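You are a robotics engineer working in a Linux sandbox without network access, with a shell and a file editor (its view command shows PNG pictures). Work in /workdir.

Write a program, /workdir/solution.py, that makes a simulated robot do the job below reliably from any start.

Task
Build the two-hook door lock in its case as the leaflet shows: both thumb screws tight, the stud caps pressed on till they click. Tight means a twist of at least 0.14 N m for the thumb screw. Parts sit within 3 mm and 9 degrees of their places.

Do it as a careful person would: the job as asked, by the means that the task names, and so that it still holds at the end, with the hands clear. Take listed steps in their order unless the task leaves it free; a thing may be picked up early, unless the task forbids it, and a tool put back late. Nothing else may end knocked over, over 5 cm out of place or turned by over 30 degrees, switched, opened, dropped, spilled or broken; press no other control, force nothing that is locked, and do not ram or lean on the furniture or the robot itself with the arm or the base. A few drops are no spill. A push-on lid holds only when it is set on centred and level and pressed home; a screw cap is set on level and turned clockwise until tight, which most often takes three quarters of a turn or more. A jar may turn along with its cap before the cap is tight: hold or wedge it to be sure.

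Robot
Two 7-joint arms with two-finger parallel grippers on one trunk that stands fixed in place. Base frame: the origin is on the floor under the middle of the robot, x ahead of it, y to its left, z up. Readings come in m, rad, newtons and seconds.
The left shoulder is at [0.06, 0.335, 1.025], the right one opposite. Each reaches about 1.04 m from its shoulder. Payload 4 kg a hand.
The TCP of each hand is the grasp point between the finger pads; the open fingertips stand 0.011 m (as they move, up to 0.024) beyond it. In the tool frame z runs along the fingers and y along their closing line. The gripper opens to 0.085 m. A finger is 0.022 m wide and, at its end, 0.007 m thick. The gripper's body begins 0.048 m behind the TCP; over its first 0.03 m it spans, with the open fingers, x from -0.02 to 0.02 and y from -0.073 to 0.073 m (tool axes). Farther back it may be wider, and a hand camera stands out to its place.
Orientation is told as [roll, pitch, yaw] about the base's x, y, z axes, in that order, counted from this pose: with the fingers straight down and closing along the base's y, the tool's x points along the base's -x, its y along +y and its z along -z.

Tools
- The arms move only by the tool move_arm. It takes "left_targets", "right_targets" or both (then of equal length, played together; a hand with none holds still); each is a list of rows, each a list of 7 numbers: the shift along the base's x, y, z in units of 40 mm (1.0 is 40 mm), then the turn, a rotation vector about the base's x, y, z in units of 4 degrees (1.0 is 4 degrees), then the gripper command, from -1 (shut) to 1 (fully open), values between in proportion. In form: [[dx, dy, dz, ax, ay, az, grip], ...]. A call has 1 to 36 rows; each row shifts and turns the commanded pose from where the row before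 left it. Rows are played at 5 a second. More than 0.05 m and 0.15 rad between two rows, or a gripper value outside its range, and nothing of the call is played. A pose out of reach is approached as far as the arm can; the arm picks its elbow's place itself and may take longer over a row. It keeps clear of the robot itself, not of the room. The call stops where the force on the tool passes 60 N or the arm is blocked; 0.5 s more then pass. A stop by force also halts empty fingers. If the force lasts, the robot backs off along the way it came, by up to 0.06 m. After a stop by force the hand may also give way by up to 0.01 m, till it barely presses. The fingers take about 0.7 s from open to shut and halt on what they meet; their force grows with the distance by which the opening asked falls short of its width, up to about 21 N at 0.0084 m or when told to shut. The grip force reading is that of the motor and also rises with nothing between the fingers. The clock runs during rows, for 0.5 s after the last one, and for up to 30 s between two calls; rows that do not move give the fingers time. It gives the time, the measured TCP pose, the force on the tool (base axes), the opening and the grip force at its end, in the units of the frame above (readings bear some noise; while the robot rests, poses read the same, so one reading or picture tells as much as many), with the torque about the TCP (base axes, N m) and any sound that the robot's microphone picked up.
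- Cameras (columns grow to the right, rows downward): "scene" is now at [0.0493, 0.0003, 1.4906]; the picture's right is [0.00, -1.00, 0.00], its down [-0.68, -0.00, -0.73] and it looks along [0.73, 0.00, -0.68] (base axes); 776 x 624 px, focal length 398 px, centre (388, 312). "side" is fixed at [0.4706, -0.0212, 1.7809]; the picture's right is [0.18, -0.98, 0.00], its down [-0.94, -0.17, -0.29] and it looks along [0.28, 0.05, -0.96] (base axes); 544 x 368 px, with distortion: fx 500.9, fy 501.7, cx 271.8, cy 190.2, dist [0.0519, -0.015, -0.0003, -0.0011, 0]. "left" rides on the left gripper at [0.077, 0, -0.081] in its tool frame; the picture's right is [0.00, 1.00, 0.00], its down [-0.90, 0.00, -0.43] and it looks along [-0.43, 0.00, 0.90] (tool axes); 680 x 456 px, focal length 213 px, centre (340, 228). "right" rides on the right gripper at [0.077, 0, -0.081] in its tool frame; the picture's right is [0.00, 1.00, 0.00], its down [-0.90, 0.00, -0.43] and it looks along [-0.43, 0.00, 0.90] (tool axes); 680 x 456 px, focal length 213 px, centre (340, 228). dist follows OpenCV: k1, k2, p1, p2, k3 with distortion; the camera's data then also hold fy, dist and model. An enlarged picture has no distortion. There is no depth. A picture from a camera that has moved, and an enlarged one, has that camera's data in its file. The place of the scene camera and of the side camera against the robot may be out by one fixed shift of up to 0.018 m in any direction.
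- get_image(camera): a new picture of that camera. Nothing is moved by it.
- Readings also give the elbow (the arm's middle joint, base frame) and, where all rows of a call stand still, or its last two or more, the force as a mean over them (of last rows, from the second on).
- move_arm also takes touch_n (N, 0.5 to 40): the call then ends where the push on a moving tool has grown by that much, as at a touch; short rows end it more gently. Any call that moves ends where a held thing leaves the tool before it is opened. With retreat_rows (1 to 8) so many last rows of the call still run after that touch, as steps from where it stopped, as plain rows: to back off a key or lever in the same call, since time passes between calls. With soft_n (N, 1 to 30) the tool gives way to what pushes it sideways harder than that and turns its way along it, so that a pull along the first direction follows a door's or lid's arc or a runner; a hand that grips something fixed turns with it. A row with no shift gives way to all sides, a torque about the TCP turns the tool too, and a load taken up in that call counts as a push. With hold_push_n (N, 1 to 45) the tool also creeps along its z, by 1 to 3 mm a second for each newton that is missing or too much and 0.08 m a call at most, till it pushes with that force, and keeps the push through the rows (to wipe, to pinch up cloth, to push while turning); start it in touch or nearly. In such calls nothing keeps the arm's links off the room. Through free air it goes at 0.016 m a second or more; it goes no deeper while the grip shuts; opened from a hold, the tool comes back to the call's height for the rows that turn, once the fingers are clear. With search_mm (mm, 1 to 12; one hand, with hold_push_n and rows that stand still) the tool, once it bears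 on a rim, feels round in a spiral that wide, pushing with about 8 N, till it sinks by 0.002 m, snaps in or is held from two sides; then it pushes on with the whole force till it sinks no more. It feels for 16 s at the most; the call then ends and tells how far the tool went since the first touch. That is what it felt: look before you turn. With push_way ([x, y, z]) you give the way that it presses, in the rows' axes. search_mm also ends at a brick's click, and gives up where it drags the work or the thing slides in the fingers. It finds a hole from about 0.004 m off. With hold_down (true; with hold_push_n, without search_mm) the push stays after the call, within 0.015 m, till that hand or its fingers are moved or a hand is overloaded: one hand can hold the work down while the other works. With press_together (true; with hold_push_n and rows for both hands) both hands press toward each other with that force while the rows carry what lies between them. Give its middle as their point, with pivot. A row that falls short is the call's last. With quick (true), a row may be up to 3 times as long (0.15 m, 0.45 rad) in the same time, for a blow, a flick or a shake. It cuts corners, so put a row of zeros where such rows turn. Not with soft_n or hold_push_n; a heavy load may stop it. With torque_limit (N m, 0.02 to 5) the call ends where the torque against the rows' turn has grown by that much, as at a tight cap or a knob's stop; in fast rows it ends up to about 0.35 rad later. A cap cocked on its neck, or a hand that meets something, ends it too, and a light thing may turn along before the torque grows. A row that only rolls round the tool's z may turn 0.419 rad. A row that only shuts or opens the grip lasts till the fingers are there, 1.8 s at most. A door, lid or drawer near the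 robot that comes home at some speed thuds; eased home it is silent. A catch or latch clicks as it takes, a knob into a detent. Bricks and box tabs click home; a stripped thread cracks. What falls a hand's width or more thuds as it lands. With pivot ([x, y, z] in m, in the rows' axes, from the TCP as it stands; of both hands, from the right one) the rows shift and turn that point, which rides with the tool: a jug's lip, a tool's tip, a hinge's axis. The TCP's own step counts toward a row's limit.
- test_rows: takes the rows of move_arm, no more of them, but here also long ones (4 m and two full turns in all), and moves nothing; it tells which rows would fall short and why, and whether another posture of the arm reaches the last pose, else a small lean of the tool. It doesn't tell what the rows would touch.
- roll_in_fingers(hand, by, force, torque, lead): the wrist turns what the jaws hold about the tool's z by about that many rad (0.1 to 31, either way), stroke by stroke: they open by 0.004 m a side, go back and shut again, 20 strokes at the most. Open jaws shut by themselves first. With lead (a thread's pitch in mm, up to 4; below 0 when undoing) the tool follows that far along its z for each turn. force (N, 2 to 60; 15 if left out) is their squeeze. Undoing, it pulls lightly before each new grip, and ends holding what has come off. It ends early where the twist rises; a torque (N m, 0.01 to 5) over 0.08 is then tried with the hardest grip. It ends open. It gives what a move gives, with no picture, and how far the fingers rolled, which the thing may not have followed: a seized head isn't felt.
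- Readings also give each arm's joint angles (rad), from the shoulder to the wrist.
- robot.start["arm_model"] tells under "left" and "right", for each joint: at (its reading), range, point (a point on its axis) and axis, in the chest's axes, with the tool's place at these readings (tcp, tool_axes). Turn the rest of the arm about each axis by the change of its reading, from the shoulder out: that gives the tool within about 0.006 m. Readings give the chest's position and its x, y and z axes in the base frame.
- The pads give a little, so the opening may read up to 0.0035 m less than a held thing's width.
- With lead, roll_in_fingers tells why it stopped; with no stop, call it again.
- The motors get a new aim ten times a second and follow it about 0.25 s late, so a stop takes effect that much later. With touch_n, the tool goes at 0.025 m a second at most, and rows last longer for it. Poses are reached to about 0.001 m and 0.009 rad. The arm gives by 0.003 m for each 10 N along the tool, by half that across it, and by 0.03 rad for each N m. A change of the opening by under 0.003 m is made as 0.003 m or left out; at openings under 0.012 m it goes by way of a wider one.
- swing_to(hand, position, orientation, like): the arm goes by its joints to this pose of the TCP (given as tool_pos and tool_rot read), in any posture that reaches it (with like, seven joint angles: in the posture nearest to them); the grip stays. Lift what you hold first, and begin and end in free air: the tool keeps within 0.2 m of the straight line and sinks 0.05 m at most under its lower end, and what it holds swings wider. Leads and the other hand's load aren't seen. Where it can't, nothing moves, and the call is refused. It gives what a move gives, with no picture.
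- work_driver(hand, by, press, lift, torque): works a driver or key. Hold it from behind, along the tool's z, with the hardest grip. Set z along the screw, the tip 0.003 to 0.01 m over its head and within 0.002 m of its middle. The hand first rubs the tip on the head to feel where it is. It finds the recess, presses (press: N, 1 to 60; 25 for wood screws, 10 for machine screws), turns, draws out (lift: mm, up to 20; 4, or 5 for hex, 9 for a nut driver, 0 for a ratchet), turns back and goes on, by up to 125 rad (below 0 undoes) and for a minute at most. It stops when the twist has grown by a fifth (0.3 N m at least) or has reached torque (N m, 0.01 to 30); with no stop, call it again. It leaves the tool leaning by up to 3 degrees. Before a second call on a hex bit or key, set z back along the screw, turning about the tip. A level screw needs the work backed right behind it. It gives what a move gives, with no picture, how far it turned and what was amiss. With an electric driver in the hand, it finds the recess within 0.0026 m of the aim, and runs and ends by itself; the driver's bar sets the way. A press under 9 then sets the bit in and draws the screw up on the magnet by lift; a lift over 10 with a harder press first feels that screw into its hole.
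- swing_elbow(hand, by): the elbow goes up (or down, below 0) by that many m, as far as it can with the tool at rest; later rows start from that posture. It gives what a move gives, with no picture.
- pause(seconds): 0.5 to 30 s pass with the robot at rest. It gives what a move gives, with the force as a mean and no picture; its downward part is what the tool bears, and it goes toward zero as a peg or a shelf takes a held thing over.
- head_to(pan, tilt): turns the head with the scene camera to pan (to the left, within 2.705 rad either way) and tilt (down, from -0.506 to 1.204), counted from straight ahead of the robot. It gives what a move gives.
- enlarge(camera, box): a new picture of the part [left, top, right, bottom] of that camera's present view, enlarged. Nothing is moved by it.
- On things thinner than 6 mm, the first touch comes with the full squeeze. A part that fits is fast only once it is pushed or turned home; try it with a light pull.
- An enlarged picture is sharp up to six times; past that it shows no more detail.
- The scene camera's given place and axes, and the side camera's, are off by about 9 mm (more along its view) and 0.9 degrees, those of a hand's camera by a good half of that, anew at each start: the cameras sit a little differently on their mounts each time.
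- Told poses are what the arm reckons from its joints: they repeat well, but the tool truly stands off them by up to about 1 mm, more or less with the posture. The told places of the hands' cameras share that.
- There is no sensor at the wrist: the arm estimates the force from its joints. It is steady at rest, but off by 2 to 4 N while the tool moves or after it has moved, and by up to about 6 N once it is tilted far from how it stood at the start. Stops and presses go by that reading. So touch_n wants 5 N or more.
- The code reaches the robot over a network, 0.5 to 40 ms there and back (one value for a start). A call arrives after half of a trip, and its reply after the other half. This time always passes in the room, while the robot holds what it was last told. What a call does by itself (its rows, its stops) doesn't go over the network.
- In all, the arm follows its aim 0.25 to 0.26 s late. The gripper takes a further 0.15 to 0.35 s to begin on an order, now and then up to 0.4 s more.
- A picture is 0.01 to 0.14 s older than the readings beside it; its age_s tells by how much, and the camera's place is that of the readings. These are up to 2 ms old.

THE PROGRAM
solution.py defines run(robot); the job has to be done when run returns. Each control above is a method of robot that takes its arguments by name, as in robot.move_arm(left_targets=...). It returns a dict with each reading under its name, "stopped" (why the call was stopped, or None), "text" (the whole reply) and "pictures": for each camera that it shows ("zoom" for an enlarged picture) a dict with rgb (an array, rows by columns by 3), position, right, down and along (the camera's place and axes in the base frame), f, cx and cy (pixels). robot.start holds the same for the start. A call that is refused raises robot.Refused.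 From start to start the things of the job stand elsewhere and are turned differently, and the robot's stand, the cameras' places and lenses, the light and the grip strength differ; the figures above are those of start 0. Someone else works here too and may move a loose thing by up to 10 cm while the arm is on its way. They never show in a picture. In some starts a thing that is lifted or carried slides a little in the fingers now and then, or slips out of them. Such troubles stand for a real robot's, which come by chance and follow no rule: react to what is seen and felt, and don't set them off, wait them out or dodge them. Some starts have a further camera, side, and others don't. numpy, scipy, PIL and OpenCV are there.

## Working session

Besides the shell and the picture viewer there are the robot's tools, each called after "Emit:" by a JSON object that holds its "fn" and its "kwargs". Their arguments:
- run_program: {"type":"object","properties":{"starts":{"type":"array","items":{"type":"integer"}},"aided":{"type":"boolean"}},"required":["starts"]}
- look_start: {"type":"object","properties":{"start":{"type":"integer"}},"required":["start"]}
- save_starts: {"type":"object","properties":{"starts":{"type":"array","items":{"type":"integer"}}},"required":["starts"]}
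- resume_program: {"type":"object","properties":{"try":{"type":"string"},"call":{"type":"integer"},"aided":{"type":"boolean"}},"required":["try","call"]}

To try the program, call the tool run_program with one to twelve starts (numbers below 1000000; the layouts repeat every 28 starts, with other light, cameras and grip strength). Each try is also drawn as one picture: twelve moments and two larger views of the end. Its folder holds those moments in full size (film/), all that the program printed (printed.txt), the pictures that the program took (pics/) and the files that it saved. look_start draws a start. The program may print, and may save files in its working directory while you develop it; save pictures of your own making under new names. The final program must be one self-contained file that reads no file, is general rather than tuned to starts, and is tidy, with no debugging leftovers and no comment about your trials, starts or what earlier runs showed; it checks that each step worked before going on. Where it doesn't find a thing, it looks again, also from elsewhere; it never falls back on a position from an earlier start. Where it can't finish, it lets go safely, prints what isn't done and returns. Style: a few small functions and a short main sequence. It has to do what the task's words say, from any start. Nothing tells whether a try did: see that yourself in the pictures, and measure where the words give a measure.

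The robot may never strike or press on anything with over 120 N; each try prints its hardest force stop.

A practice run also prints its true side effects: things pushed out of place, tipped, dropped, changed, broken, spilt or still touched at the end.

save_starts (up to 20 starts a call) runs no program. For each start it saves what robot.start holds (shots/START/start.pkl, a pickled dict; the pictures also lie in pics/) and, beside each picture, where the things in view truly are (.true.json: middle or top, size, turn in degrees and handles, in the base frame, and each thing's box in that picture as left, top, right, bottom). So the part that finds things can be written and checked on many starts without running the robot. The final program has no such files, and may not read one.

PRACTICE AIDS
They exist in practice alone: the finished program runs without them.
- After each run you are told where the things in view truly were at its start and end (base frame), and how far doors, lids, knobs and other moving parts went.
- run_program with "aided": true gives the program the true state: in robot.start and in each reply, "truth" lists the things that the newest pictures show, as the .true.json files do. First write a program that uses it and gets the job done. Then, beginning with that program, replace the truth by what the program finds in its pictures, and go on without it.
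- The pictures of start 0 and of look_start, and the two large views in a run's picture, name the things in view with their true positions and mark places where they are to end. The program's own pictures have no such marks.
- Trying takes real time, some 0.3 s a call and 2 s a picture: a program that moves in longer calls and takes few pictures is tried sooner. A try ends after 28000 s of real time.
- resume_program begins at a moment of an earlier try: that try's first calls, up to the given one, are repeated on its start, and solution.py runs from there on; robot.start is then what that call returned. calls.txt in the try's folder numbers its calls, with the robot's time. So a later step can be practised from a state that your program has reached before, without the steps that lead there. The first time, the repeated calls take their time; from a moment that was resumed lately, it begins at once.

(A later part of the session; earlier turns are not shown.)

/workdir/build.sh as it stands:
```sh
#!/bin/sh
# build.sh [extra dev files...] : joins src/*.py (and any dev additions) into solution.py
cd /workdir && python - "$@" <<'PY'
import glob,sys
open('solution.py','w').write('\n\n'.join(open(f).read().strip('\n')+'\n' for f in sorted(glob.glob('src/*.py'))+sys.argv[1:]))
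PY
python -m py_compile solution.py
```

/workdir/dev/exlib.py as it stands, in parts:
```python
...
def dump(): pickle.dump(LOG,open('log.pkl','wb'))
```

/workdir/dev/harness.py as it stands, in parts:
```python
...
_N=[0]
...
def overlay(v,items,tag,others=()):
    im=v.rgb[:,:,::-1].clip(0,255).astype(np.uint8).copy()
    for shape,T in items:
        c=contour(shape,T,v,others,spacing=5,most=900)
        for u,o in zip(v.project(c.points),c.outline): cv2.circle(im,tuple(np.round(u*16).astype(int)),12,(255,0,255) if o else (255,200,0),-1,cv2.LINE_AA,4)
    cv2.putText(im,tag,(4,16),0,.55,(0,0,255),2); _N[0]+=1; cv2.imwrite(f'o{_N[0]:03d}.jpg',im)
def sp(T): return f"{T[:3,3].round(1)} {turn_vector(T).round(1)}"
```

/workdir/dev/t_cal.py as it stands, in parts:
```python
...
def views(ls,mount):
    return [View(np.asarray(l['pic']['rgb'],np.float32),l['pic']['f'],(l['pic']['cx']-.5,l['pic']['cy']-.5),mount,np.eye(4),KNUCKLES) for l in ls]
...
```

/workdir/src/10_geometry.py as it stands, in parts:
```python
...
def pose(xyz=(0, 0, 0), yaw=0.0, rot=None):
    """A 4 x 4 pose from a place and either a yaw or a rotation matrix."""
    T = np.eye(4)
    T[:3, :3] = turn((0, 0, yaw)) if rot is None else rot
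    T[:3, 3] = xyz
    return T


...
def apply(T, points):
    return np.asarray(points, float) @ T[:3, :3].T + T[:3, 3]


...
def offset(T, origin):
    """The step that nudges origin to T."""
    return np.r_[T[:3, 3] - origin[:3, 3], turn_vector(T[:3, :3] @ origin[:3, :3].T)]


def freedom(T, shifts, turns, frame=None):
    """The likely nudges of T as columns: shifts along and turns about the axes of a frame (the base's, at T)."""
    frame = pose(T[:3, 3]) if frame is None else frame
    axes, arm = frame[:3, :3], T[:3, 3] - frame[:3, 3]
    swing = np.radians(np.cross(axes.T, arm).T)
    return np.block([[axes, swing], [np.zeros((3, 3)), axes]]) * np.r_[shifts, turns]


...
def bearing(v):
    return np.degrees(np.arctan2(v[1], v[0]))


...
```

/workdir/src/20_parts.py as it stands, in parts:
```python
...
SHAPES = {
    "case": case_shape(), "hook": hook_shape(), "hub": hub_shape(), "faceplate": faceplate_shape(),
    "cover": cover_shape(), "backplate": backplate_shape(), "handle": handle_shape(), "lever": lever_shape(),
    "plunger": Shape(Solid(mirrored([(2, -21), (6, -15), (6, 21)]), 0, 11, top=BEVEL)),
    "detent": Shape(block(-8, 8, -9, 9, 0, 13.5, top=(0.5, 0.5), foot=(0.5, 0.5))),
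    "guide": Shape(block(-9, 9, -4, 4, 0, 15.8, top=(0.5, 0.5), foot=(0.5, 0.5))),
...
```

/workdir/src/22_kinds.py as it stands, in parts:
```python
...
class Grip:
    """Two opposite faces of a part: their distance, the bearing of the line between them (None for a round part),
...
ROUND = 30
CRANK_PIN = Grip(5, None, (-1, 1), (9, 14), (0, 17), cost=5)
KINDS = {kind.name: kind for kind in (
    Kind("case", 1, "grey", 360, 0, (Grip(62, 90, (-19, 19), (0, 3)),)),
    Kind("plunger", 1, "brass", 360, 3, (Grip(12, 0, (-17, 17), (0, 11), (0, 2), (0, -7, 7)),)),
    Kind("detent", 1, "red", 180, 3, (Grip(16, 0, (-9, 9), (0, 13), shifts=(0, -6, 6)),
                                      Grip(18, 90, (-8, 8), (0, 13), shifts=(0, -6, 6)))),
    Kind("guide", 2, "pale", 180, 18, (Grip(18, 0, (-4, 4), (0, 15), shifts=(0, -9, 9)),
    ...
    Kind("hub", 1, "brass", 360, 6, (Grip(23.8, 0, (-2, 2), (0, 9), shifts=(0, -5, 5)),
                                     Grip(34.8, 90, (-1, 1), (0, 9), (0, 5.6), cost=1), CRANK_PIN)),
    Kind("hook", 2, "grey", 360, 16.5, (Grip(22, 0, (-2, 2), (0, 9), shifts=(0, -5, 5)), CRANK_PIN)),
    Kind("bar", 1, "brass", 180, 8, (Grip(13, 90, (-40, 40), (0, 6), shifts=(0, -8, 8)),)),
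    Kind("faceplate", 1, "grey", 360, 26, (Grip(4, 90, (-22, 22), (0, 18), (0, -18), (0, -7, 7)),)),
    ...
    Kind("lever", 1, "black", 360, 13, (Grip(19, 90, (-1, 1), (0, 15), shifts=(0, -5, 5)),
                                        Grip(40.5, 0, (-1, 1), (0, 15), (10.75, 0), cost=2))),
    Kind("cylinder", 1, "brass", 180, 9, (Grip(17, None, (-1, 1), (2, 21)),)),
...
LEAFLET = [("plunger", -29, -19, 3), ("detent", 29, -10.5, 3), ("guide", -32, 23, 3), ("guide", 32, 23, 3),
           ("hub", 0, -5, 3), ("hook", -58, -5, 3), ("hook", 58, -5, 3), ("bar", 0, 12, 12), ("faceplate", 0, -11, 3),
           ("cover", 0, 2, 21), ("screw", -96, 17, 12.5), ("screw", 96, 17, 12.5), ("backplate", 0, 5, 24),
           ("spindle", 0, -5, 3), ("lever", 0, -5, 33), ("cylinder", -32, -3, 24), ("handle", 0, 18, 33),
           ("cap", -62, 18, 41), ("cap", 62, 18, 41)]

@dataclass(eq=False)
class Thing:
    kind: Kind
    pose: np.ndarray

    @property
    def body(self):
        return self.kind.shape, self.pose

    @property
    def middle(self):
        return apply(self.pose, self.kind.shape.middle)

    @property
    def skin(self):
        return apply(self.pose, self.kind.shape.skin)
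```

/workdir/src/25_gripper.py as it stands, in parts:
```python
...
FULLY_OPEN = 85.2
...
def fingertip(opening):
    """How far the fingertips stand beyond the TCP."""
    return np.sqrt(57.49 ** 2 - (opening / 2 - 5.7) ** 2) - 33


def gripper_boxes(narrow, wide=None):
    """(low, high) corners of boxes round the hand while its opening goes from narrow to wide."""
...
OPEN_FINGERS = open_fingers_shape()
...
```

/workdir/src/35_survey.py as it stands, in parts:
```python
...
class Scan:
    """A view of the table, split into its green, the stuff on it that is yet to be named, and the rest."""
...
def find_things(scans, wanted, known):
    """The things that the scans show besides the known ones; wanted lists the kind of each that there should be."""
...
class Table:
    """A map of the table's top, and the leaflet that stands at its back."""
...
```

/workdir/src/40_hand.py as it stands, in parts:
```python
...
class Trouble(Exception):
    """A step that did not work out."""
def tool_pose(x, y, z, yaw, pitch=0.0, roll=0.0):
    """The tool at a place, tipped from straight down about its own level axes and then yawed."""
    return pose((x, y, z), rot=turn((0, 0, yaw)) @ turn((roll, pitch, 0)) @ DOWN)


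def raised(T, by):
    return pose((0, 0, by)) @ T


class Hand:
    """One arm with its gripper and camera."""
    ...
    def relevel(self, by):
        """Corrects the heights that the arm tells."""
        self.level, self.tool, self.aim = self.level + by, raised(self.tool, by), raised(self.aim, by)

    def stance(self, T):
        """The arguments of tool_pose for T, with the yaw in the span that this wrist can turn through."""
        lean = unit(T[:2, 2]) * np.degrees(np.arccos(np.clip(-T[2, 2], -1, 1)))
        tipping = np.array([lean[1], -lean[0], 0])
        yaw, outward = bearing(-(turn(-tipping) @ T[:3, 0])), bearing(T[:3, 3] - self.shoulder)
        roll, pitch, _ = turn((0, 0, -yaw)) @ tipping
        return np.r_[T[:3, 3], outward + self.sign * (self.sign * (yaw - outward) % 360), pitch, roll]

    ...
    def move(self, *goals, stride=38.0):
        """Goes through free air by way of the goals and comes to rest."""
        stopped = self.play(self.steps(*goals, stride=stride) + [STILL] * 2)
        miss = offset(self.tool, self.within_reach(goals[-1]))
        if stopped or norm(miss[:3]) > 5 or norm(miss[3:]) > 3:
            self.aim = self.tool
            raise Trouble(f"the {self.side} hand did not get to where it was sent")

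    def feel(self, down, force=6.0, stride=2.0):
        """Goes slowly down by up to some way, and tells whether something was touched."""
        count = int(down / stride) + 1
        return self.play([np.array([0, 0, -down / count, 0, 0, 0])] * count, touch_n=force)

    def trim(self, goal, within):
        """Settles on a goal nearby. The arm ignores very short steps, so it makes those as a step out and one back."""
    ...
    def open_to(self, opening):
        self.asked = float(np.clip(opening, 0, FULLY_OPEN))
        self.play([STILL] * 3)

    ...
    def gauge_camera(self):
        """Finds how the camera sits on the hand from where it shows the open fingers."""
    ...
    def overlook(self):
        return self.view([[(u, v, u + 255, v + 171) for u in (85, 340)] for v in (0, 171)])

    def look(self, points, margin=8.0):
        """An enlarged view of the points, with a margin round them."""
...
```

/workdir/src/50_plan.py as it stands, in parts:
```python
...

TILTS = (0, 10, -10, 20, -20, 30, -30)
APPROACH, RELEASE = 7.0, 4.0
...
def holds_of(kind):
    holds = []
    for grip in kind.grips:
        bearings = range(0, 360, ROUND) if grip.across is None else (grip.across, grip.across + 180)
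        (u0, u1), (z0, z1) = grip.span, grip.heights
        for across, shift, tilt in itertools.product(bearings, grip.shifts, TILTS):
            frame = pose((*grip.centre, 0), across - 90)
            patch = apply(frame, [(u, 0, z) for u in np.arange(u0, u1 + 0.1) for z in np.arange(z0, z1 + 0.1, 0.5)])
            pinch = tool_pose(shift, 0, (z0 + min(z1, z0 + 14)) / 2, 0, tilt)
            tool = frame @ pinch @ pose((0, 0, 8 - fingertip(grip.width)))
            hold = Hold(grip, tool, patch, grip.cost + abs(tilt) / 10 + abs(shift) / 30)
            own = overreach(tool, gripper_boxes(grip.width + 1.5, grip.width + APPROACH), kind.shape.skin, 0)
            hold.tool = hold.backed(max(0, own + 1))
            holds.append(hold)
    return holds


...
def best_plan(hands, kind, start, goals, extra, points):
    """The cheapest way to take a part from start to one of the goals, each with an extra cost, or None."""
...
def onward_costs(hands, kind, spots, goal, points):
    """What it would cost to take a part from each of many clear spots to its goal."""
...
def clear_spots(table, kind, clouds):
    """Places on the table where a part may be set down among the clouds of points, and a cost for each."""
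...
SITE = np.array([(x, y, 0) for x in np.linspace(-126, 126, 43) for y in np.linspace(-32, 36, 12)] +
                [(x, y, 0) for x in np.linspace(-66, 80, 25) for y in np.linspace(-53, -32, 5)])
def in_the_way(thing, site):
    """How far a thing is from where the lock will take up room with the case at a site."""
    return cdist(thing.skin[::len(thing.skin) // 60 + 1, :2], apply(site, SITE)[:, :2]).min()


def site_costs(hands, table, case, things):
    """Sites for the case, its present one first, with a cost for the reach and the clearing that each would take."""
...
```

View /workdir/tmp/a.png

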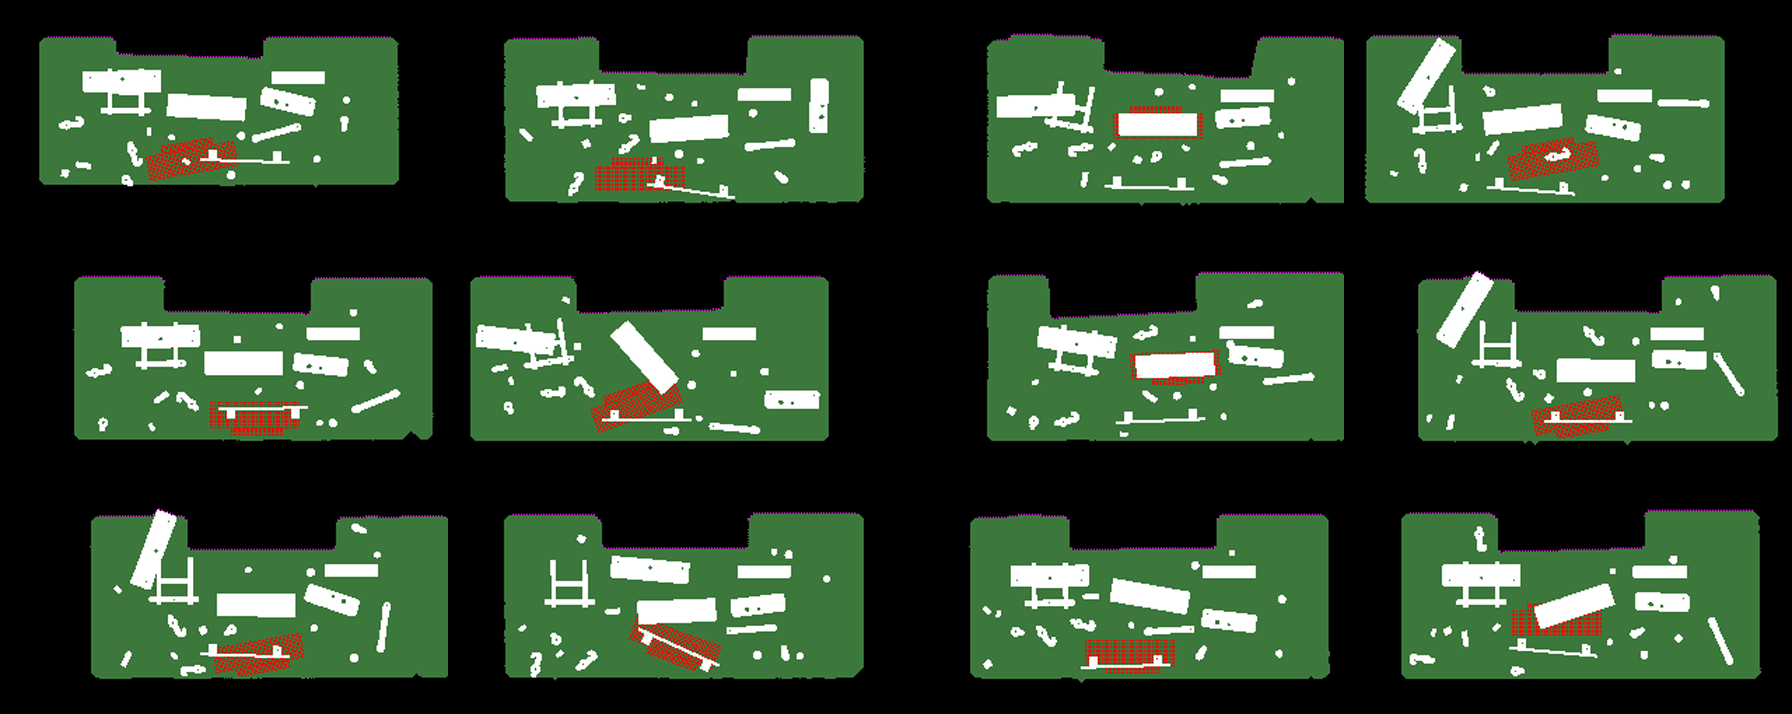

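```bash
cd /workdir && python - <<'E'
s=open('src/22_kinds.py').read()
s=s.replace('''CRANK_PIN = Grip(5, None, (-1, 1), (9, 14), (0, 17), cost=5)''','''CRANK_PIN = Grip(5, None, (-1, 1), (9, 15), (0, 17), (0, -7, 7), 7)''')
s=s.replace('''(Grip(12, 0, (-17, 17), (0, 11), (0, 2), (0, -7, 7)),)),''','''(Grip(12, 0, (-17, 17), (0, 11), (0, 2), (0, -7, 7)),
                                         Grip(42, 90, (-2, 2), (0, 11), shifts=(0, -5, 5), cost=2))),''')
s=s.replace('''Grip(34.8, 90, (-1, 1), (0, 9), (0, 5.6), cost=1), CRANK_PIN''','''Grip(34.8, 90, (-1, 1), (0, 9), (0, 5.6), (0, -5, 5), 1), CRANK_PIN''')
s=s.replace('''(Grip(22, 0, (-2, 2), (0, 9), shifts=(0, -5, 5)), CRANK_PIN)),''','''(Grip(22, 0, (-2, 2), (0, 9), shifts=(0, -5, 5)),
                                        Grip(70, 93, (-2, 2), (0, 9), (2, -12), (0, -5, 5), 4), CRANK_PIN)),''')
s=s.replace('''(10.75, 0), cost=2)''','''(10.75, 0), (0, -5, 5), 2)''')
s=s.replace('''    kind: Kind
    pose: np.ndarray

''','''    """A part where it is in the base frame and, once it is in the lock, its seat."""
    kind: Kind
    pose: np.ndarray
    seat: np.ndarray = None

''')
s=s.replace('''

@dataclass(eq=False)''','''# What a part goes onto or into, where that is not the case.
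MATES = {"screw": "cover", "backplate": "cover", "spindle": "hub", "lever": "spindle", "cylinder": "backplate",
         "handle": "cover", "cap": "cover"}


@dataclass(eq=False)''')
open('src/22_kinds.py','w').write(s)
s=open('src/50_plan.py').read()
s=s.replace('TILTS = (0, 10, -10, 20, -20, 30, -30)','TILTS = (0, 10, -10, 20, -20, 30, -30, 40, -40, 50, -50)')
s=s.replace('grip.cost + abs(tilt) / 10 + abs(shift) / 30','grip.cost + abs(tilt) / 10 + (tilt / 30) ** 2 + abs(shift) / 30')
open('src/50_plan.py','w').write(s)
E
cat > src/60_bench.py <<'E'
# ---------------------------------------------------------------- looking at things and moving them

OUTLOOKS = ((660, 110, 370), (620, 40, 300), (690, 190, 440))
TURNING_LINE = 660.0


def levelled(T):
    return pose(T[:3, 3], bearing(T[:3, 0]))


class Bench:
    """The two hands, the table and what is known of the things on it."""

    def __init__(self, robot):
        self.hands = [Hand(robot, "left", 1), Hand(robot, "right", -1)]
        self.outlooks = itertools.cycle(OUTLOOKS)
        self.things, self.table, self.site = [], None, None
        for hand in self.hands:
            self.use(hand).gauge_camera()

    @property
    def lock(self):
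        return [thing for thing in self.things if thing.seat is not None]

    def named(self, name):
        return [thing for thing in self.things if thing.kind.name == name]

    def obstacles(self, but=None):
        return np.concatenate([thing.skin for thing in self.things if thing is not but] + [self.table.leaflet])

    def neighbours(self, thing):
        return [other.body for other in self.things if other is not thing and
                norm(other.middle - thing.middle) < other.kind.shape.radius + thing.kind.shape.radius + 20]

    def use(self, hand):
        """Gets the other hand out of the way."""
        for other in self.hands:
            if other is not hand and norm(offset(other.tool, other.home)[:3]) > 20:
                self.travel(other, other.home)
        return hand

    def travel(self, hand, goal, load=np.zeros((0, 3))):
        """Takes a hand, with the corners of a load in its frame, over everything to a goal, turning well off the leaflet."""
        corners = np.concatenate([load, *(list(itertools.product(*box.T)) for box in gripper_boxes(hand.opening))])
        ceiling = 12 + max([TABLE + 45] + [apply(thing.pose, thing.kind.shape.corners)[:, 2].max() for thing in self.things])
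        change = hand.stance(goal) - hand.stance(hand.aim)
        if norm(change[:2]) < 8 and norm(change[3:]) < 5:
            return hand.move(raised(goal, max(0, -change[2])), goal)
        leave, arrive = (raised(T, max(0, ceiling - apply(T, corners)[:, 2].min())) for T in (hand.aim, goal))
        drawn_in = [pose((min(0, TURNING_LINE - T[0, 3]), 0, 0)) @ T for T in (leave, arrive)]
        hand.move(leave, *drawn_in, arrive, goal)

    def survey(self):
        """Looks over the whole table, from other places each time, and finds the things that are not in the lock."""
        x, *sides = next(self.outlooks)
        scans = []
        for hand in self.hands:
            self.use(hand).asked = FULLY_OPEN
            for y in sides:
                tool = tool_pose(0, 0, 0, 180, 15)
                self.travel(hand, pose((x, y * hand.sign, TABLE + 360) - apply(tool, hand.mount[:3, 3])) @ tool)
                scans.append(Scan(hand.overlook()))
        lock = self.lock
        wanted = [kind for kind in KINDS.values() for _ in range(kind.count - sum(t.kind is kind for t in lock))]
        self.things = lock + find_things(scans, wanted, lock)
        self.table = Table(scans, self.things)

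    def locate(self, hand, thing):
        """Finds a thing again from close by."""
        shape, racked = thing.kind.shape, thing.kind.name in RACKED
        view = hand.look(apply(thing.pose, shape.corners), 12)
        spread = freedom(thing.pose, (2.5, 2.5, 3 if racked else 0.3), [2 * racked] * 2 + [1.5 if shape.radius > 60 else 5],
                         pose(thing.middle))
        yaws = range(0, 180, 15) if thing.kind.name == "cylinder" else (0,)
        found = max((fit(shape, thing.pose @ pose(yaw=yaw), spread, [view], self.neighbours(thing)) for yaw in yaws),
                    key=lambda found: found.support)
        if found.support < 0.4:
            raise Trouble(f"the {thing.kind.name} is not where it was")
        thing.pose = found.pose

    def locate_lock(self, hand, others=()):
        """Finds the case again, or its cover once that is on, and with it all that is in the lock."""
        lock = self.lock
        main = max(lock, key=lambda thing: {"cover": 2, "case": 1}.get(thing.kind.name, 0))
        view = hand.look(apply(main.pose, main.kind.shape.corners), 5)
        others = [thing.body for thing in lock if thing is not main] + list(others)
        found = fit(main.kind.shape, main.pose, freedom(main.pose, (2, 2, 1), (0.3, 0.3, 1)), [view], others)
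        if found.support < 0.35:
            raise Trouble("the case is not where it was")
        sunk = main.pose[2, 3] - found.pose[2, 3]
        hand.relevel(sunk)
        moved = raised(levelled(found.pose), sunk) @ inv(levelled(main.pose))
        for thing in lock:
            thing.pose = moved @ thing.pose

    def locate_in_hand(self, hand, thing, held, width):
        """The pose of a held thing in the tool's frame."""
        if abs(hand.opening - width) > 3:
            raise Trouble(f"the {thing.kind.name} slipped out of the fingers")
        shape, guess = thing.kind.shape, hand.tool @ held
        view, pinch = hand.look(apply(guess, shape.corners)), hand.tool @ pose((0, 0, fingertip(width) - 5))
        found = fit(shape, guess, freedom(guess, (1, 0.4, 1), (1, 2, 2), pinch), [view])
        return inv(hand.tool) @ found.pose

    def pick(self, thing, goals, extra, hands):
        """Looks at a thing from close by, grips it so that it can go to one of the goals, and lifts it."""
        name, points = thing.kind.name, self.obstacles(thing)
        for height in (45, 10):
            plan = best_plan(hands, thing.kind, thing.pose, goals, extra, points)
            if plan is None:
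                raise Trouble(f"no hand can take the {name} there")
            hands = [hand := self.use(plan.hand)]
            hand.asked, grasp = min(FULLY_OPEN, plan.grip.width + APPROACH), thing.pose @ plan.tool
            self.travel(hand, raised(grasp, height))
            if height > 10:
                self.locate(hand, thing)
        hand.trim(raised(grasp, 10), (0.6, 0.6, 2, 0.6, 0.6, 0.8))
        if hand.feel(hand.tool[2, 3] - grasp[2, 3], stride=3) and hand.tool[2, 3] > grasp[2, 3] + 1.5:
            raise Trouble(f"the fingers met something over the {name}")
        hand.open_to(0)
        if abs(hand.opening - plan.grip.width) > 2.5:
            raise Trouble(f"the fingers did not close on the {name}")
        held = pose((inv(hand.tool) @ grasp)[:3, 3] * (1, 0, 1)) @ inv(plan.tool)
        hand.move(raised(hand.tool, 36), stride=12)
        return plan, held

    def let_go(self, hand):
        hand.open_to(hand.opening + RELEASE + 0.5)
        hand.move(raised(hand.tool, 45), stride=12)

    def shift(self, thing, goals, extra):
        """Takes a thing to one of some places on the table."""
        plan, held = self.pick(thing, goals, extra, self.hands)
        hand = plan.hand
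        self.travel(hand, raised(plan.goal, 45) @ inv(held), apply(held, thing.kind.shape.corners))
        held = self.locate_in_hand(hand, thing, held, plan.grip.width)
        hand.move(raised(plan.goal, 8) @ inv(held), stride=15)
        hand.feel(12)
        thing.pose = pose((*(hand.tool @ held)[:2, 3], TABLE), bearing((hand.tool @ held)[:3, 0]))
        self.let_go(hand)

    def relay(self, thing, seat):
        """Sets a thing down on a clear spot from which it can be taken to its seat."""
        others = [other.skin for other in self.things if other is not thing]
        spots, costs = clear_spots(self.table, thing.kind, others + [apply(self.site, SITE)])
        lock = np.concatenate([other.skin for other in self.lock] + [self.table.leaflet])
        costs += onward_costs(self.hands, thing.kind, spots, self.site @ seat, lock)
        best = np.argsort(costs + np.random.default_rng(0).random(len(costs)))[:400]
        self.shift(thing, spots[best], costs[best])
E
cat > src/70_job.py <<'E'
# ---------------------------------------------------------------- the job

def set_up_case(bench):
    """Puts the case where both hands reach it well, after clearing that place."""
    case, = bench.named("case")
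    sites, costs = site_costs(bench.hands, bench.table, case, bench.things)
    bench.site = sites[costs.argmin()]
    for thing in bench.things:
        if thing is not case and thing.kind.grips and in_the_way(thing, bench.site) < 10:
            bench.relay(thing, next(pose(seat) for name, *seat in LEAFLET if name == thing.kind.name))
    if not np.allclose(bench.site, case.pose):
        bench.shift(case, [bench.site], [0])
    case.seat = np.eye(4)


def place_of(bench, kind, seat):
    """Where a seat is now, going by the part that it mates with."""
    mate, case = bench.named(MATES.get(kind.name, "case"))[0], bench.named("case")[0]
    place = levelled(mate.pose) @ inv(mate.seat) @ seat
    return raised(place, case.pose[2, 3] + seat[2, 3] - place[2, 3])


def insert(bench, hand, thing, seat, held, width):
    """Lowers a held part into its seat."""
    kind = thing.kind
    for attempt in range(3):
        hover = raised(place_of(bench, kind, seat), kind.entry + 25) @ inv(held)
        bench.travel(hand, hover, apply(held, kind.shape.corners))
        held = bench.locate_in_hand(hand, thing, held, width)
        bench.locate_lock(hand, [(kind.shape, hand.tool @ held)])
        goal = place_of(bench, kind, seat) @ inv(held)
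        hand.move(raised(goal, kind.entry + 4), stride=12)
        hand.trim(raised(goal, kind.entry + 4), (0.3, 0.3, 2, 0.4, 0.4, 0.2 if kind.shape.radius > 60 else 0.6))
        hand.feel(kind.entry + 8)
        short = hand.tool[2, 3] - goal[2, 3]
        log("insert", kind.name, offset(hand.tool, goal), hand.force, hand.heard)
        if short < (8 if kind.name in ("screw", "cap") else 1.6):
            return
    raise Trouble(f"the {kind.name} does not go in")


def fit_part(bench, kind, seat):
    seats = [seat @ pose(yaw=yaw) for yaw in range(0, 360, kind.period)]
    bench.site = bench.named("case")[0].pose
    goals, extra = [place_of(bench, kind, seat) for seat in seats], [0] * len(seats)
    loose = [thing for thing in bench.named(kind.name) if thing.seat is None]
    if not loose:
        raise Trouble(f"the {kind.name} was not found")
    plans = [best_plan(bench.hands, kind, thing.pose, goals, extra, bench.obstacles(thing)) for thing in loose]
    costs = [plan.cost if plan else np.inf for plan in plans]
    thing = loose[np.argmin(costs)]
    if min(costs) > 14:
        bench.relay(thing, seat)
    plan, held = bench.pick(thing, goals, extra, bench.hands)
    hand, seat = plan.hand, next(seat for seat, goal in zip(seats, goals) if goal is plan.goal)
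    insert(bench, hand, thing, seat, held, plan.grip.width)
    bench.let_go(hand)
    thing.pose = place_of(bench, kind, seat)
    bench.locate_lock(hand, [thing.body])
    thing.pose = guess = place_of(bench, kind, seat)
    view = hand.look(apply(guess, kind.shape.corners))
    found = fit(kind.shape, guess, freedom(guess, (1, 1, 1), (1, 1, 2)), [view], bench.neighbours(thing))
    log("verify", kind.name, offset(inv(guess) @ found.pose, np.eye(4)), round(found.support, 2))
    found = fit(kind.shape, guess, freedom(guess, (1, 1, 0.1), (0.1, 0.1, 2)), [view], bench.neighbours(thing))
    thing.pose, thing.seat = found.pose, seat


def run(robot):
    bench = Bench(robot)
    bench.survey()
    set_up_case(bench)
    for name, *seat in LEAFLET:
        fit_part(bench, KINDS[name], pose(seat))
    bench.use(None)
E
cat >> dev/harness.py <<'E'
_LOG=open('log.txt','w'); _T=[0]; _CALLS=[0]
def log(*a): print(f'{_T[0]:.0f}s c{_CALLS[0]} o{_N[0]}',*a,file=_LOG,flush=True)
_call=Hand.call
def _call2(self,control,**a):
    r=_call(self,control,**a); _T[0]=r['time_s']; _CALLS[0]+=1; self.q=np.array(r[self.side+'_joint angles'])
    if r['stopped'] and 'touch_n' not in a: log('STOPPED',control,r['stopped'])
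    extra=[l for l in r['text'].splitlines() if not l.startswith(('left_','right_','time_s','chest','head'))]
    if extra: log('  text:',' | '.join(extra)[:300])
    return r
Hand.call=_call2
_pic=Hand.picture
def _pic2(self,box=None):
    _CALLS[0]+=1; return _pic(self,box)
Hand.picture=_pic2
_fit=fit; _FITS=[]
def fit(shape,guess,spread,views,others=()):
    f=_fit(shape,guess,spread,views,others); who=sys._getframe(1).f_code.co_name
    if views[0].size[0]==680 and shape is not OPEN_FINGERS:
        name=[k for k,s in SHAPES.items() if s is shape][0]
        if name!='cylinder' or who!='<genexpr>' or f.support>.6:
            overlay(views[0],[(shape,f.pose)],f'{_N[0]+1} {who} {name} {f.support:.2f}',others)
            v=views[0]; _pk.dump(dict(name=name,who=who,guess=guess,spread=spread,found=f.pose,rgb=cv2.imencode('.jpg',(v.rgb*.7).clip(0,255).astype(np.uint8),[1,97])[1],f=v.f,centre=v.centre,camera=v.camera,tool=v.tool,boxes=v.boxes,others=[([k for k,s in SHAPES.items() if s is o][0],T) for o,T in others]),open(f'f{_N[0]:03d}.pkl','wb'))
            log('   fit',who,name,f'{f.support:.2f}',offset(f.pose,guess).round(1))
    return f
_pick=Bench.pick
def _pick2(self,thing,goals,extra,hands):
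    log('PICK',thing.kind.name,sp(thing.pose)); plan,held=_pick(self,thing,goals,extra,hands); h=plan.hand
    log('  picked',h.side,plan.grip.width,f'open {h.opening:.1f} cost {plan.cost:.1f} stance',h.stance(h.tool).round(),'q',h.q,'goal',sp(plan.goal)); return plan,held
Bench.pick=_pick2
import sys,traceback
_run=run
def run(robot):
    t=_tm.time()
    try: _run(robot)
    except Exception: log(traceback.format_exc()); print('EXC',traceback.format_exc()[-300:])
    log('END real',round(_tm.time()-t),'cpu',round(_tm.process_time()))
E
./build.sh dev/harness.py; cd dev; python t_plan.py 8 13 6
```

```text
8: site [ 550. -140.] -80 c40 CLEAR faceplate:r4/0/7 case:r62/0/4 plun:l12/0/2 dete:r18/0/1 guid:r18/0/2 guid:l18/10/5 hub:r34.8/0/3 hook:l22/0/2 hook:r22/0/3 bar:l13/-0/2 face:r4/0/1 cove:l58/20/10 scre:r19.8/0/1 scre:r19.8/-10/3 back:r48/0/1 spin:r8/10/3 leve:NONE cyli:r17/0/1 hand:r14/0/1 cap:r14/-20/4 cap:r14/20/4 4s
13: site [640. -10.] 90 c27 case:r62/0/4 plun:l12/0/2 dete:l16/0/1 guid:l18/0/2 guid:l18/0/2 hub:l34.8/0/3 hook:l22/0/3 RELAY(99) l5/30/18 hook:l22/0/3 bar:l13/-0/2 face:r4/0/1 cove:l6/20/12 scre:r19.8/0/1 scre:r19.8/10/3 back:r48/0/1 spin:r8/10/3 leve:r19/0/1 cyli:r17/0/1 hand:r14/0/1 cap:r14/0/1 cap:r14/-10/3 3s
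6: site [ 694. -200.] -88 c27 plun:r12/0/2 dete:l16/40/11 guid:r18/0/2 guid:r18/20/7 hub:r34.8/0/6 hook:r22/0/2 hook:r5/20/12 bar:r13/9/5 face:r4/0/1 cove:r58/40/12 scre:r19.8/0/1 scre:r19.8/0/1 back:r48/0/1 spin:r8/10/3 RELAY(99) r40.5/20/9 leve:r19/0/1 cyli:r17/0/1 hand:r14/0/1 cap:r14/0/1 cap:r14/10/3 2s
```

Emit:
{"fn": "run_program", "kwargs": {"starts": [3,4]}}

```text
start 3: the program ran to its end; ended at 197 s after 127 calls; force stops 0; side effects: wl guide is still touched; picture: runs/009_start3/film.png
truly, at the start (base frame, m): lock case middle [0.718, 0.086, 0.754], turned -83.0 degrees; lock hook middle [0.617, -0.013, 0.748], turned 6.0 degrees; guide block middle [0.563, 0.454, 0.748], turned -103.0 degrees; lock hook middle [0.598, 0.379, 0.748], turned 93.0 degrees; guide block middle [0.609, 0.216, 0.748], turned 11.0 degrees; drive hub middle [0.798, 0.183, 0.748], turned -37.0 degrees; strike plunger middle [0.636, 0.169, 0.745], turned 57.0 degrees; detent block middle [0.523, 0.253, 0.747], turned -108.0 degrees; drive bar middle [0.692, 0.329, 0.753], turned -86.0 degrees; faceplate middle [0.527, 0.062, 0.749], turned -94.0 degrees; lock cover middle [0.84, 0.362, 0.762], turned -32.0 degrees; square spindle middle [0.785, -0.255, 0.765], turned -90.0 degrees; backplate middle [0.693, -0.172, 0.744], turned 79.0 degrees; key cylinder middle [0.578, -0.242, 0.751], turned -153.0 degrees; thumb lever middle [0.608, -0.299, 0.748], turned 78.0 degrees; pull handle middle [0.764, -0.373, 0.761], turned -91.0 degrees
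truly, at the end (base frame, m): lock case middle [0.601, -0.001, 0.754], turned 100.0 degrees; lock hook middle [0.659, -0.35, 0.748], turned 120.0 degrees; guide block middle [0.584, -0.036, 0.754], turned 100.0 degrees; lock hook middle [0.598, 0.379, 0.748], turned 93.0 degrees; guide block middle [0.609, 0.216, 0.748], turned 11.0 degrees; drive hub middle [0.798, 0.183, 0.748], turned -37.0 degrees; strike plunger middle [0.625, -0.026, 0.748], turned 101.0 degrees; detent block middle [0.606, 0.03, 0.75], turned 100.0 degrees; drive bar middle [0.692, 0.329, 0.753], turned -86.0 degrees; faceplate middle [0.527, 0.062, 0.749], turned -94.0 degrees; lock cover middle [0.84, 0.362, 0.762], turned -32.0 degrees; square spindle middle [0.785, -0.255, 0.765], turned -90.0 degrees; backplate middle [0.693, -0.172, 0.744], turned 79.0 degrees; key cylinder middle [0.578, -0.242, 0.751], turned -153.0 degrees; thumb lever middle [0.608, -0.299, 0.748], turned 78.0 degrees; pull handle middle [0.764, -0.373, 0.761], turned -91.0 degrees
EXC  "solution.py", line 1337, in fit_part
    insert(bench, hand, thing, seat, held, plan.grip.width)
    ~~~~~~^^^^^^^^^^^^^^^^^^^^^^^^^^^^^^^^^^^^^^^^^^^^^^^^^
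  File "solution.py", line 1320, in insert
    raise Trouble(f"the {kind.name} does not go in")
<run_path>.Trouble: the guide does not go in

start 4: the program ran to its end; ended at 139 s after 92 calls; force stops 0; side effects: wl plunger is still touched; picture: runs/009_start4/film.png
truly, at the start (base frame, m): lock case middle [0.7, -0.1, 0.754], turned -90.0 degrees; lock hook middle [0.588, 0.063, 0.748], turned 135.0 degrees; guide block middle [0.517, 0.165, 0.748], turned 35.0 degrees; lock hook middle [0.678, 0.316, 0.748], turned 7.0 degrees; guide block middle [0.62, -0.141, 0.748], turned 143.0 degrees; drive hub middle [0.524, 0.303, 0.748], turned 79.0 degrees; strike plunger middle [0.601, 0.137, 0.745], turned -144.0 degrees; detent block middle [0.766, -0.077, 0.747], turned -89.0 degrees; drive bar middle [0.698, 0.14, 0.753], turned -89.0 degrees; faceplate middle [0.558, -0.154, 0.749], turned 90.0 degrees; lock cover middle [0.775, 0.14, 0.764], turned -89.0 degrees; square spindle middle [0.785, -0.405, 0.765], turned -90.0 degrees; backplate middle [0.695, -0.318, 0.744], turned -96.0 degrees; key cylinder middle [0.845, -0.411, 0.751], turned 9.0 degrees; thumb lever middle [0.689, -0.46, 0.748], turned -144.0 degrees; pull handle middle [0.591, -0.476, 0.761], turned -68.0 degrees
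truly, at the end (base frame, m): lock case middle [0.55, -0.13, 0.754], turned -90.0 degrees; lock hook middle [0.588, 0.063, 0.748], turned 135.0 degrees; guide block middle [0.517, 0.165, 0.748], turned 35.0 degrees; lock hook middle [0.678, 0.316, 0.748], turned 7.0 degrees; guide block middle [0.62, -0.141, 0.748], turned 143.0 degrees; drive hub middle [0.524, 0.303, 0.748], turned 79.0 degrees; strike plunger middle [0.531, -0.102, 0.752], turned -90.0 degrees; detent block middle [0.766, -0.077, 0.747], turned -89.0 degrees; drive bar middle [0.698, 0.14, 0.753], turned -89.0 degrees; faceplate middle [0.647, -0.442, 0.749], turned -60.0 degrees; lock cover middle [0.775, 0.14, 0.764], turned -89.0 degrees; square spindle middle [0.785, -0.405, 0.765], turned -90.0 degrees; backplate middle [0.695, -0.318, 0.744], turned -96.0 degrees; key cylinder middle [0.845, -0.411, 0.751], turned 9.0 degrees; thumb lever middle [0.689, -0.46, 0.748], turned -144.0 degrees; pull handle middle [0.591, -0.476, 0.761], turned -68.0 degrees
EXC solution.py", line 1337, in fit_part
    insert(bench, hand, thing, seat, held, plan.grip.width)
    ~~~~~~^^^^^^^^^^^^^^^^^^^^^^^^^^^^^^^^^^^^^^^^^^^^^^^^^
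  File "solution.py", line 1320, in insert
    raise Trouble(f"the {kind.name} does not go in")
<run_path>.Trouble: the plunger does not go in
```

```bash
cd /workdir && cat runs/009_start3/log.txt | cut -c1-220 | grep -v '^  File\|^    ' | head -70; echo; cat runs/009_start4/log.txt | cut -c1-220 | grep -v '^  File\|^    ' | tail -32; wc -l solution.py src/*
```

```text
19s c3 o0   text: left joints allow a turn about the tool's z of: [5.236, -1.745]
22s c8 o0   text: left joints allow a turn about the tool's z of: [3.84, -3.491]
26s c9 o0   text: right joints allow a turn about the tool's z of: [1.745, -5.236]
30s c14 o0   text: right joints allow a turn about the tool's z of: [3.491, -3.84]
32s c15 o0   text: left joints allow a turn about the tool's z of: [4.189, -3.316]
35s c20 o0   text: left joints allow a turn about the tool's z of: [3.84, -3.84]
37s c25 o0   text: left joints allow a turn about the tool's z of: [3.84, -3.491]
40s c26 o0   text: right joints allow a turn about the tool's z of: [3.316, -4.189]
42s c31 o0   text: right joints allow a turn about the tool's z of: [3.84, -3.84]
42s c35 o0 PICK hook [609.8  -0.4 740. ] [0.  0.  6.2]
59s c36 o0   text: right joints allow a turn about the tool's z of: [1.396, -5.585]
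59s c37 o1    fit <genexpr> hook 0.70 [ 0.3 -1.1  0.1  0.   0.   0.1]
60s c38 o1   text: right joints allow a turn about the tool's z of: [1.396, -5.585]
62s c39 o1   text: right joints allow a turn about the tool's z of: [1.396, -5.585]
63s c40 o1   text: right joints allow a turn about the tool's z of: [1.396, -5.585]
65s c41 o1   text: right joints allow a turn about the tool's z of: [1.396, -5.585]
65s c41 o1   picked right 22 open 22.0 cost 2.9 stance [ 611.   -1.  802. -265.    0.    0.] q [ 0.62  1.02  0.2   1.   -0.19  1.14 -1.91] goal [ 650. -360.  740.] [  0.   0. 120.]
69s c42 o1   text: right joints allow a turn about the tool's z of: [4.189, -3.142]
69s c43 o2    fit locate_in_hand hook 0.63 [-0.1 -0.  -0.1 -0.4  0.7  0.1]
71s c44 o2   text: right joints allow a turn about the tool's z of: [4.189, -3.142]
73s c45 o2   text: right joints allow a turn about the tool's z of: [4.189, -3.142] | stopped in row 7 (right hand): the force on the tool changed by as much as was asked; the commanded pose now lies on the row's line, a
74s c46 o2   text: right joints allow a turn about the tool's z of: [4.189, -3.142]
76s c47 o2   text: right joints allow a turn about the tool's z of: [4.189, -3.142]
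76s c47 o2 PICK case [717.   86.6 740. ] [  0.    0.  -83.2]
79s c48 o2   text: right joints allow a turn about the tool's z of: [4.363, -3.84]
83s c49 o2   text: left joints allow a turn about the tool's z of: [5.236, -1.047]
83s c50 o3    fit <genexpr> case 0.66 [ 1.   0.2 -0.1  0.   0.   0.1]
84s c51 o3   text: left joints allow a turn about the tool's z of: [5.236, -1.222]
86s c52 o3   text: left joints allow a turn about the tool's z of: [5.236, -1.222]
87s c53 o3   text: left joints allow a turn about the tool's z of: [5.236, -1.222]
89s c54 o3   text: left joints allow a turn about the tool's z of: [5.236, -1.222]
91s c55 o3   text: left joints allow a turn about the tool's z of: [5.236, -1.222]
91s c55 o3   picked left 62 open 62.0 cost 4.2 stance [719.  86. 796. 277.  -0.   0.] q [ 0.38  1.21  0.1   0.57 -0.1   1.36 -2.  ] goal [600.   0. 740.] [  0.   0. 100.]
97s c56 o3   text: left joints allow a turn about the tool's z of: [2.618, -4.189]
97s c57 o4    fit locate_in_hand case 0.62 [ 0.2  0.   0.   0.2 -0.2  0.1]
99s c58 o4   text: left joints allow a turn about the tool's z of: [2.793, -4.363]
101s c59 o4   text: left joints allow a turn about the tool's z of: [2.793, -4.363] | stopped in row 7 (left hand): the force on the tool changed by as much as was asked; the commanded pose now lies on the row's line, as
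102s c60 o4   text: left joints allow a turn about the tool's z of: [2.793, -4.363]
104s c61 o4   text: left joints allow a turn about the tool's z of: [2.618, -4.189]
104s c61 o4 PICK plunger [636.3 170.4 740. ] [ 0.   0.  56.8]
107s c62 o4   text: left joints allow a turn about the tool's z of: [3.316, -3.84]
107s c63 o5    fit <genexpr> plunger 0.65 [-0.1 -0.8 -0.1  0.   0.  -0.3]
108s c64 o5   text: left joints allow a turn about the tool's z of: [3.316, -4.014]
110s c65 o5   text: left joints allow a turn about the tool's z of: [3.316, -4.014]
111s c66 o5   text: left joints allow a turn about the tool's z of: [3.316, -4.014]
113s c67 o5   text: left joints allow a turn about the tool's z of: [3.316, -3.84]
113s c67 o5   picked left 12 open 12.0 cost 1.4 stance [634. 171. 805. 146.   0.  -0.] q [ 0.08  0.95 -0.39  1.23  0.37  1.04  0.08] goal [624.8 -25.8 743. ] [  0.   0. 100.]
115s c68 o5   text: left joints allow a turn about the tool's z of: [4.189, -2.618]
115s c69 o6    fit locate_in_hand plunger 0.69 [ 0.3  0.3  0.1 -0.3  0.8 -0.9]
115s c70 o7    fit locate_lock case 0.60 [ 0.   0.2  0.1  0.1  0.1 -0. ]
117s c71 o7   text: left joints allow a turn about the tool's z of: [4.189, -2.618]
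118s c72 o7   text: left joints allow a turn about the tool's z of: [4.189, -2.618]
119s c73 o7   text: left joints allow a turn about the tool's z of: [4.189, -2.618]
121s c74 o7   text: left joints allow a turn about the tool's z of: [4.189, -2.618] | stopped in row 6 (left hand): the force on the tool changed by as much as was asked; the commanded pose now lies on the row's line, as
121s c74 o7 insert plunger [ 0.84  0.23  0.36 -0.21  0.2  -0.28] [-1.3  0.2  1.2] 
123s c75 o7   text: left joints allow a turn about the tool's z of: [4.189, -2.618]
125s c76 o7   text: left joints allow a turn about the tool's z of: [4.189, -2.443]
125s c77 o8    fit locate_lock case 0.58 [-0.2 -0.2 -0.1  0.1  0.1 -0. ]
125s c78 o9    fit fit_part plunger 0.55 [ 0.4  0.1 -0.6 -0.1  0.6  0.2]
125s c78 o9 verify plunger [ 0.04 -0.38 -0.59  0.62  0.04  0.15] 0.55
125s c78 o10    fit fit_part plunger 0.56 [ 0.7  0.2 -0.  -0.   0.   0.1]
125s c78 o10 PICK detent [522.8 255.5 740. ] [ 0.   0.  72.7]
128s c79 o10   text: left joints allow a turn about the tool's z of: [3.84, -4.189]
128s c80 o11    fit <genexpr> detent 0.76 [-0.2 -1.6  0.3  0.   0.  -0.2]
132s c81 o11   text: left joints allow a turn about the tool's z of: [2.269, -5.76]
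133s c82 o11   text: left joints allow a turn about the tool's z of: [2.269, -5.76]
134s c83 o11   text: left joints allow a turn about the tool's z of: [2.269, -5.76]
136s c84 o11   text: left joints allow a turn about the tool's z of: [2.269, -5.76]
138s c85 o11   text: left joints allow a turn about the tool's z of: [2.269, -5.76]
138s c85 o11   picked left 18 open 18.0 cost 1.4 stance [523. 254. 804.  72.   0.  -0.] q [-0.28  0.82 -0.72  1.74  0.69  0.86  1.13] goal [606.2  29.9 743. ] [  0.    0.  -80.1]

112s c68 o5   picked left 12 open 12.0 cost 1.4 stance [603. 134. 804. 126.  -0.   0.] q [ 0.1   0.94 -0.48  1.3   0.45  1.02  0.29] goal [ 530.7 -101.1  743. ] [ -0.   -0.  -90.1]
115s c69 o5   text: left joints allow a turn about the tool's z of: [4.189, -2.618]
115s c70 o6    fit locate_in_hand plunger 0.59 [-1.   0.1 -0.3  0.1  0.3 -0.1]
115s c71 o7    fit locate_lock case 0.57 [ 0.9 -0.5  0.1  0.  -0.  -0. ]
116s c72 o7   text: left joints allow a turn about the tool's z of: [4.363, -2.618]
118s c73 o7   text: left joints allow a turn about the tool's z of: [4.363, -2.618]
119s c74 o7   text: left joints allow a turn about the tool's z of: [4.363, -2.618]
120s c75 o7   text: left joints allow a turn about the tool's z of: [4.363, -2.618]
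122s c76 o7   text: left joints allow a turn about the tool's z of: [4.363, -2.618]
124s c77 o7   text: left joints allow a turn about the tool's z of: [4.363, -2.618] | stopped in row 6 (left hand): the force on the tool changed by as much as was asked; the commanded pose now lies on the row's line, as
124s c77 o7 insert plunger [-0.92 -0.71  2.73 -0.06  0.17 -0.3 ] [-2.   1.6 -0.5] 
125s c78 o7   text: left joints allow a turn about the tool's z of: [4.363, -2.618]
125s c79 o8    fit locate_in_hand plunger 0.57 [-0.2  0.  -0.2  0.1  0.2 -0. ]
125s c80 o9    fit locate_lock case 0.60 [ 0.1 -0.   0.2 -0.1  0.   0.1]
126s c81 o9   text: left joints allow a turn about the tool's z of: [4.363, -2.618]
127s c82 o9   text: left joints allow a turn about the tool's z of: [4.363, -2.618]
129s c83 o9   text: left joints allow a turn about the tool's z of: [4.363, -2.618]
130s c84 o9   text: left joints allow a turn about the tool's z of: [4.363, -2.618]
132s c85 o9   text: left joints allow a turn about the tool's z of: [4.363, -2.618] | stopped in row 6 (left hand): the force on the tool changed by as much as was asked; the commanded pose now lies on the row's line, as
132s c85 o9 insert plunger [-1.36 -0.29  2.26 -0.07 -0.02  0.14] [-0.3 -0.3 -0.3] 
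133s c86 o9   text: left joints allow a turn about the tool's z of: [4.363, -2.618]
133s c87 o10    fit locate_in_hand plunger 0.53 [-0.1 -0.  -0.1  0.1  0.1  0. ]
133s c88 o11    fit locate_lock case 0.58 [ 0.2  0.2 -0.3  0.  -0.   0. ]
134s c89 o11   text: left joints allow a turn about the tool's z of: [4.363, -2.618]
136s c90 o11   text: left joints allow a turn about the tool's z of: [4.363, -2.618]
137s c91 o11   text: left joints allow a turn about the tool's z of: [4.363, -2.618]
139s c92 o11   text: left joints allow a turn about the tool's z of: [4.363, -2.618] | stopped in row 6 (left hand): the force on the tool changed by as much as was asked; the commanded pose now lies on the row's line, a
139s c92 o11 insert plunger [-1.2  -0.4   2.4   0.07  0.11  0.17] [-2.   0.4  0.7] 
139s c92 o11 Traceback (most recent call last):
<run_path>.Trouble: the plunger does not go in

139s c92 o11 END real 178 cpu 15
  1413 solution.py
    14 src/00_head.py
   167 src/10_geometry.py
   100 src/20_parts.py
    87 src/22_kinds.py
    34 src/25_gripper.py
   192 src/30_vision.py
   199 src/35_survey.py
   166 src/40_hand.py
   153 src/50_plan.py
   149 src/60_bench.py
    74 src/70_job.py
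  2748 total
```

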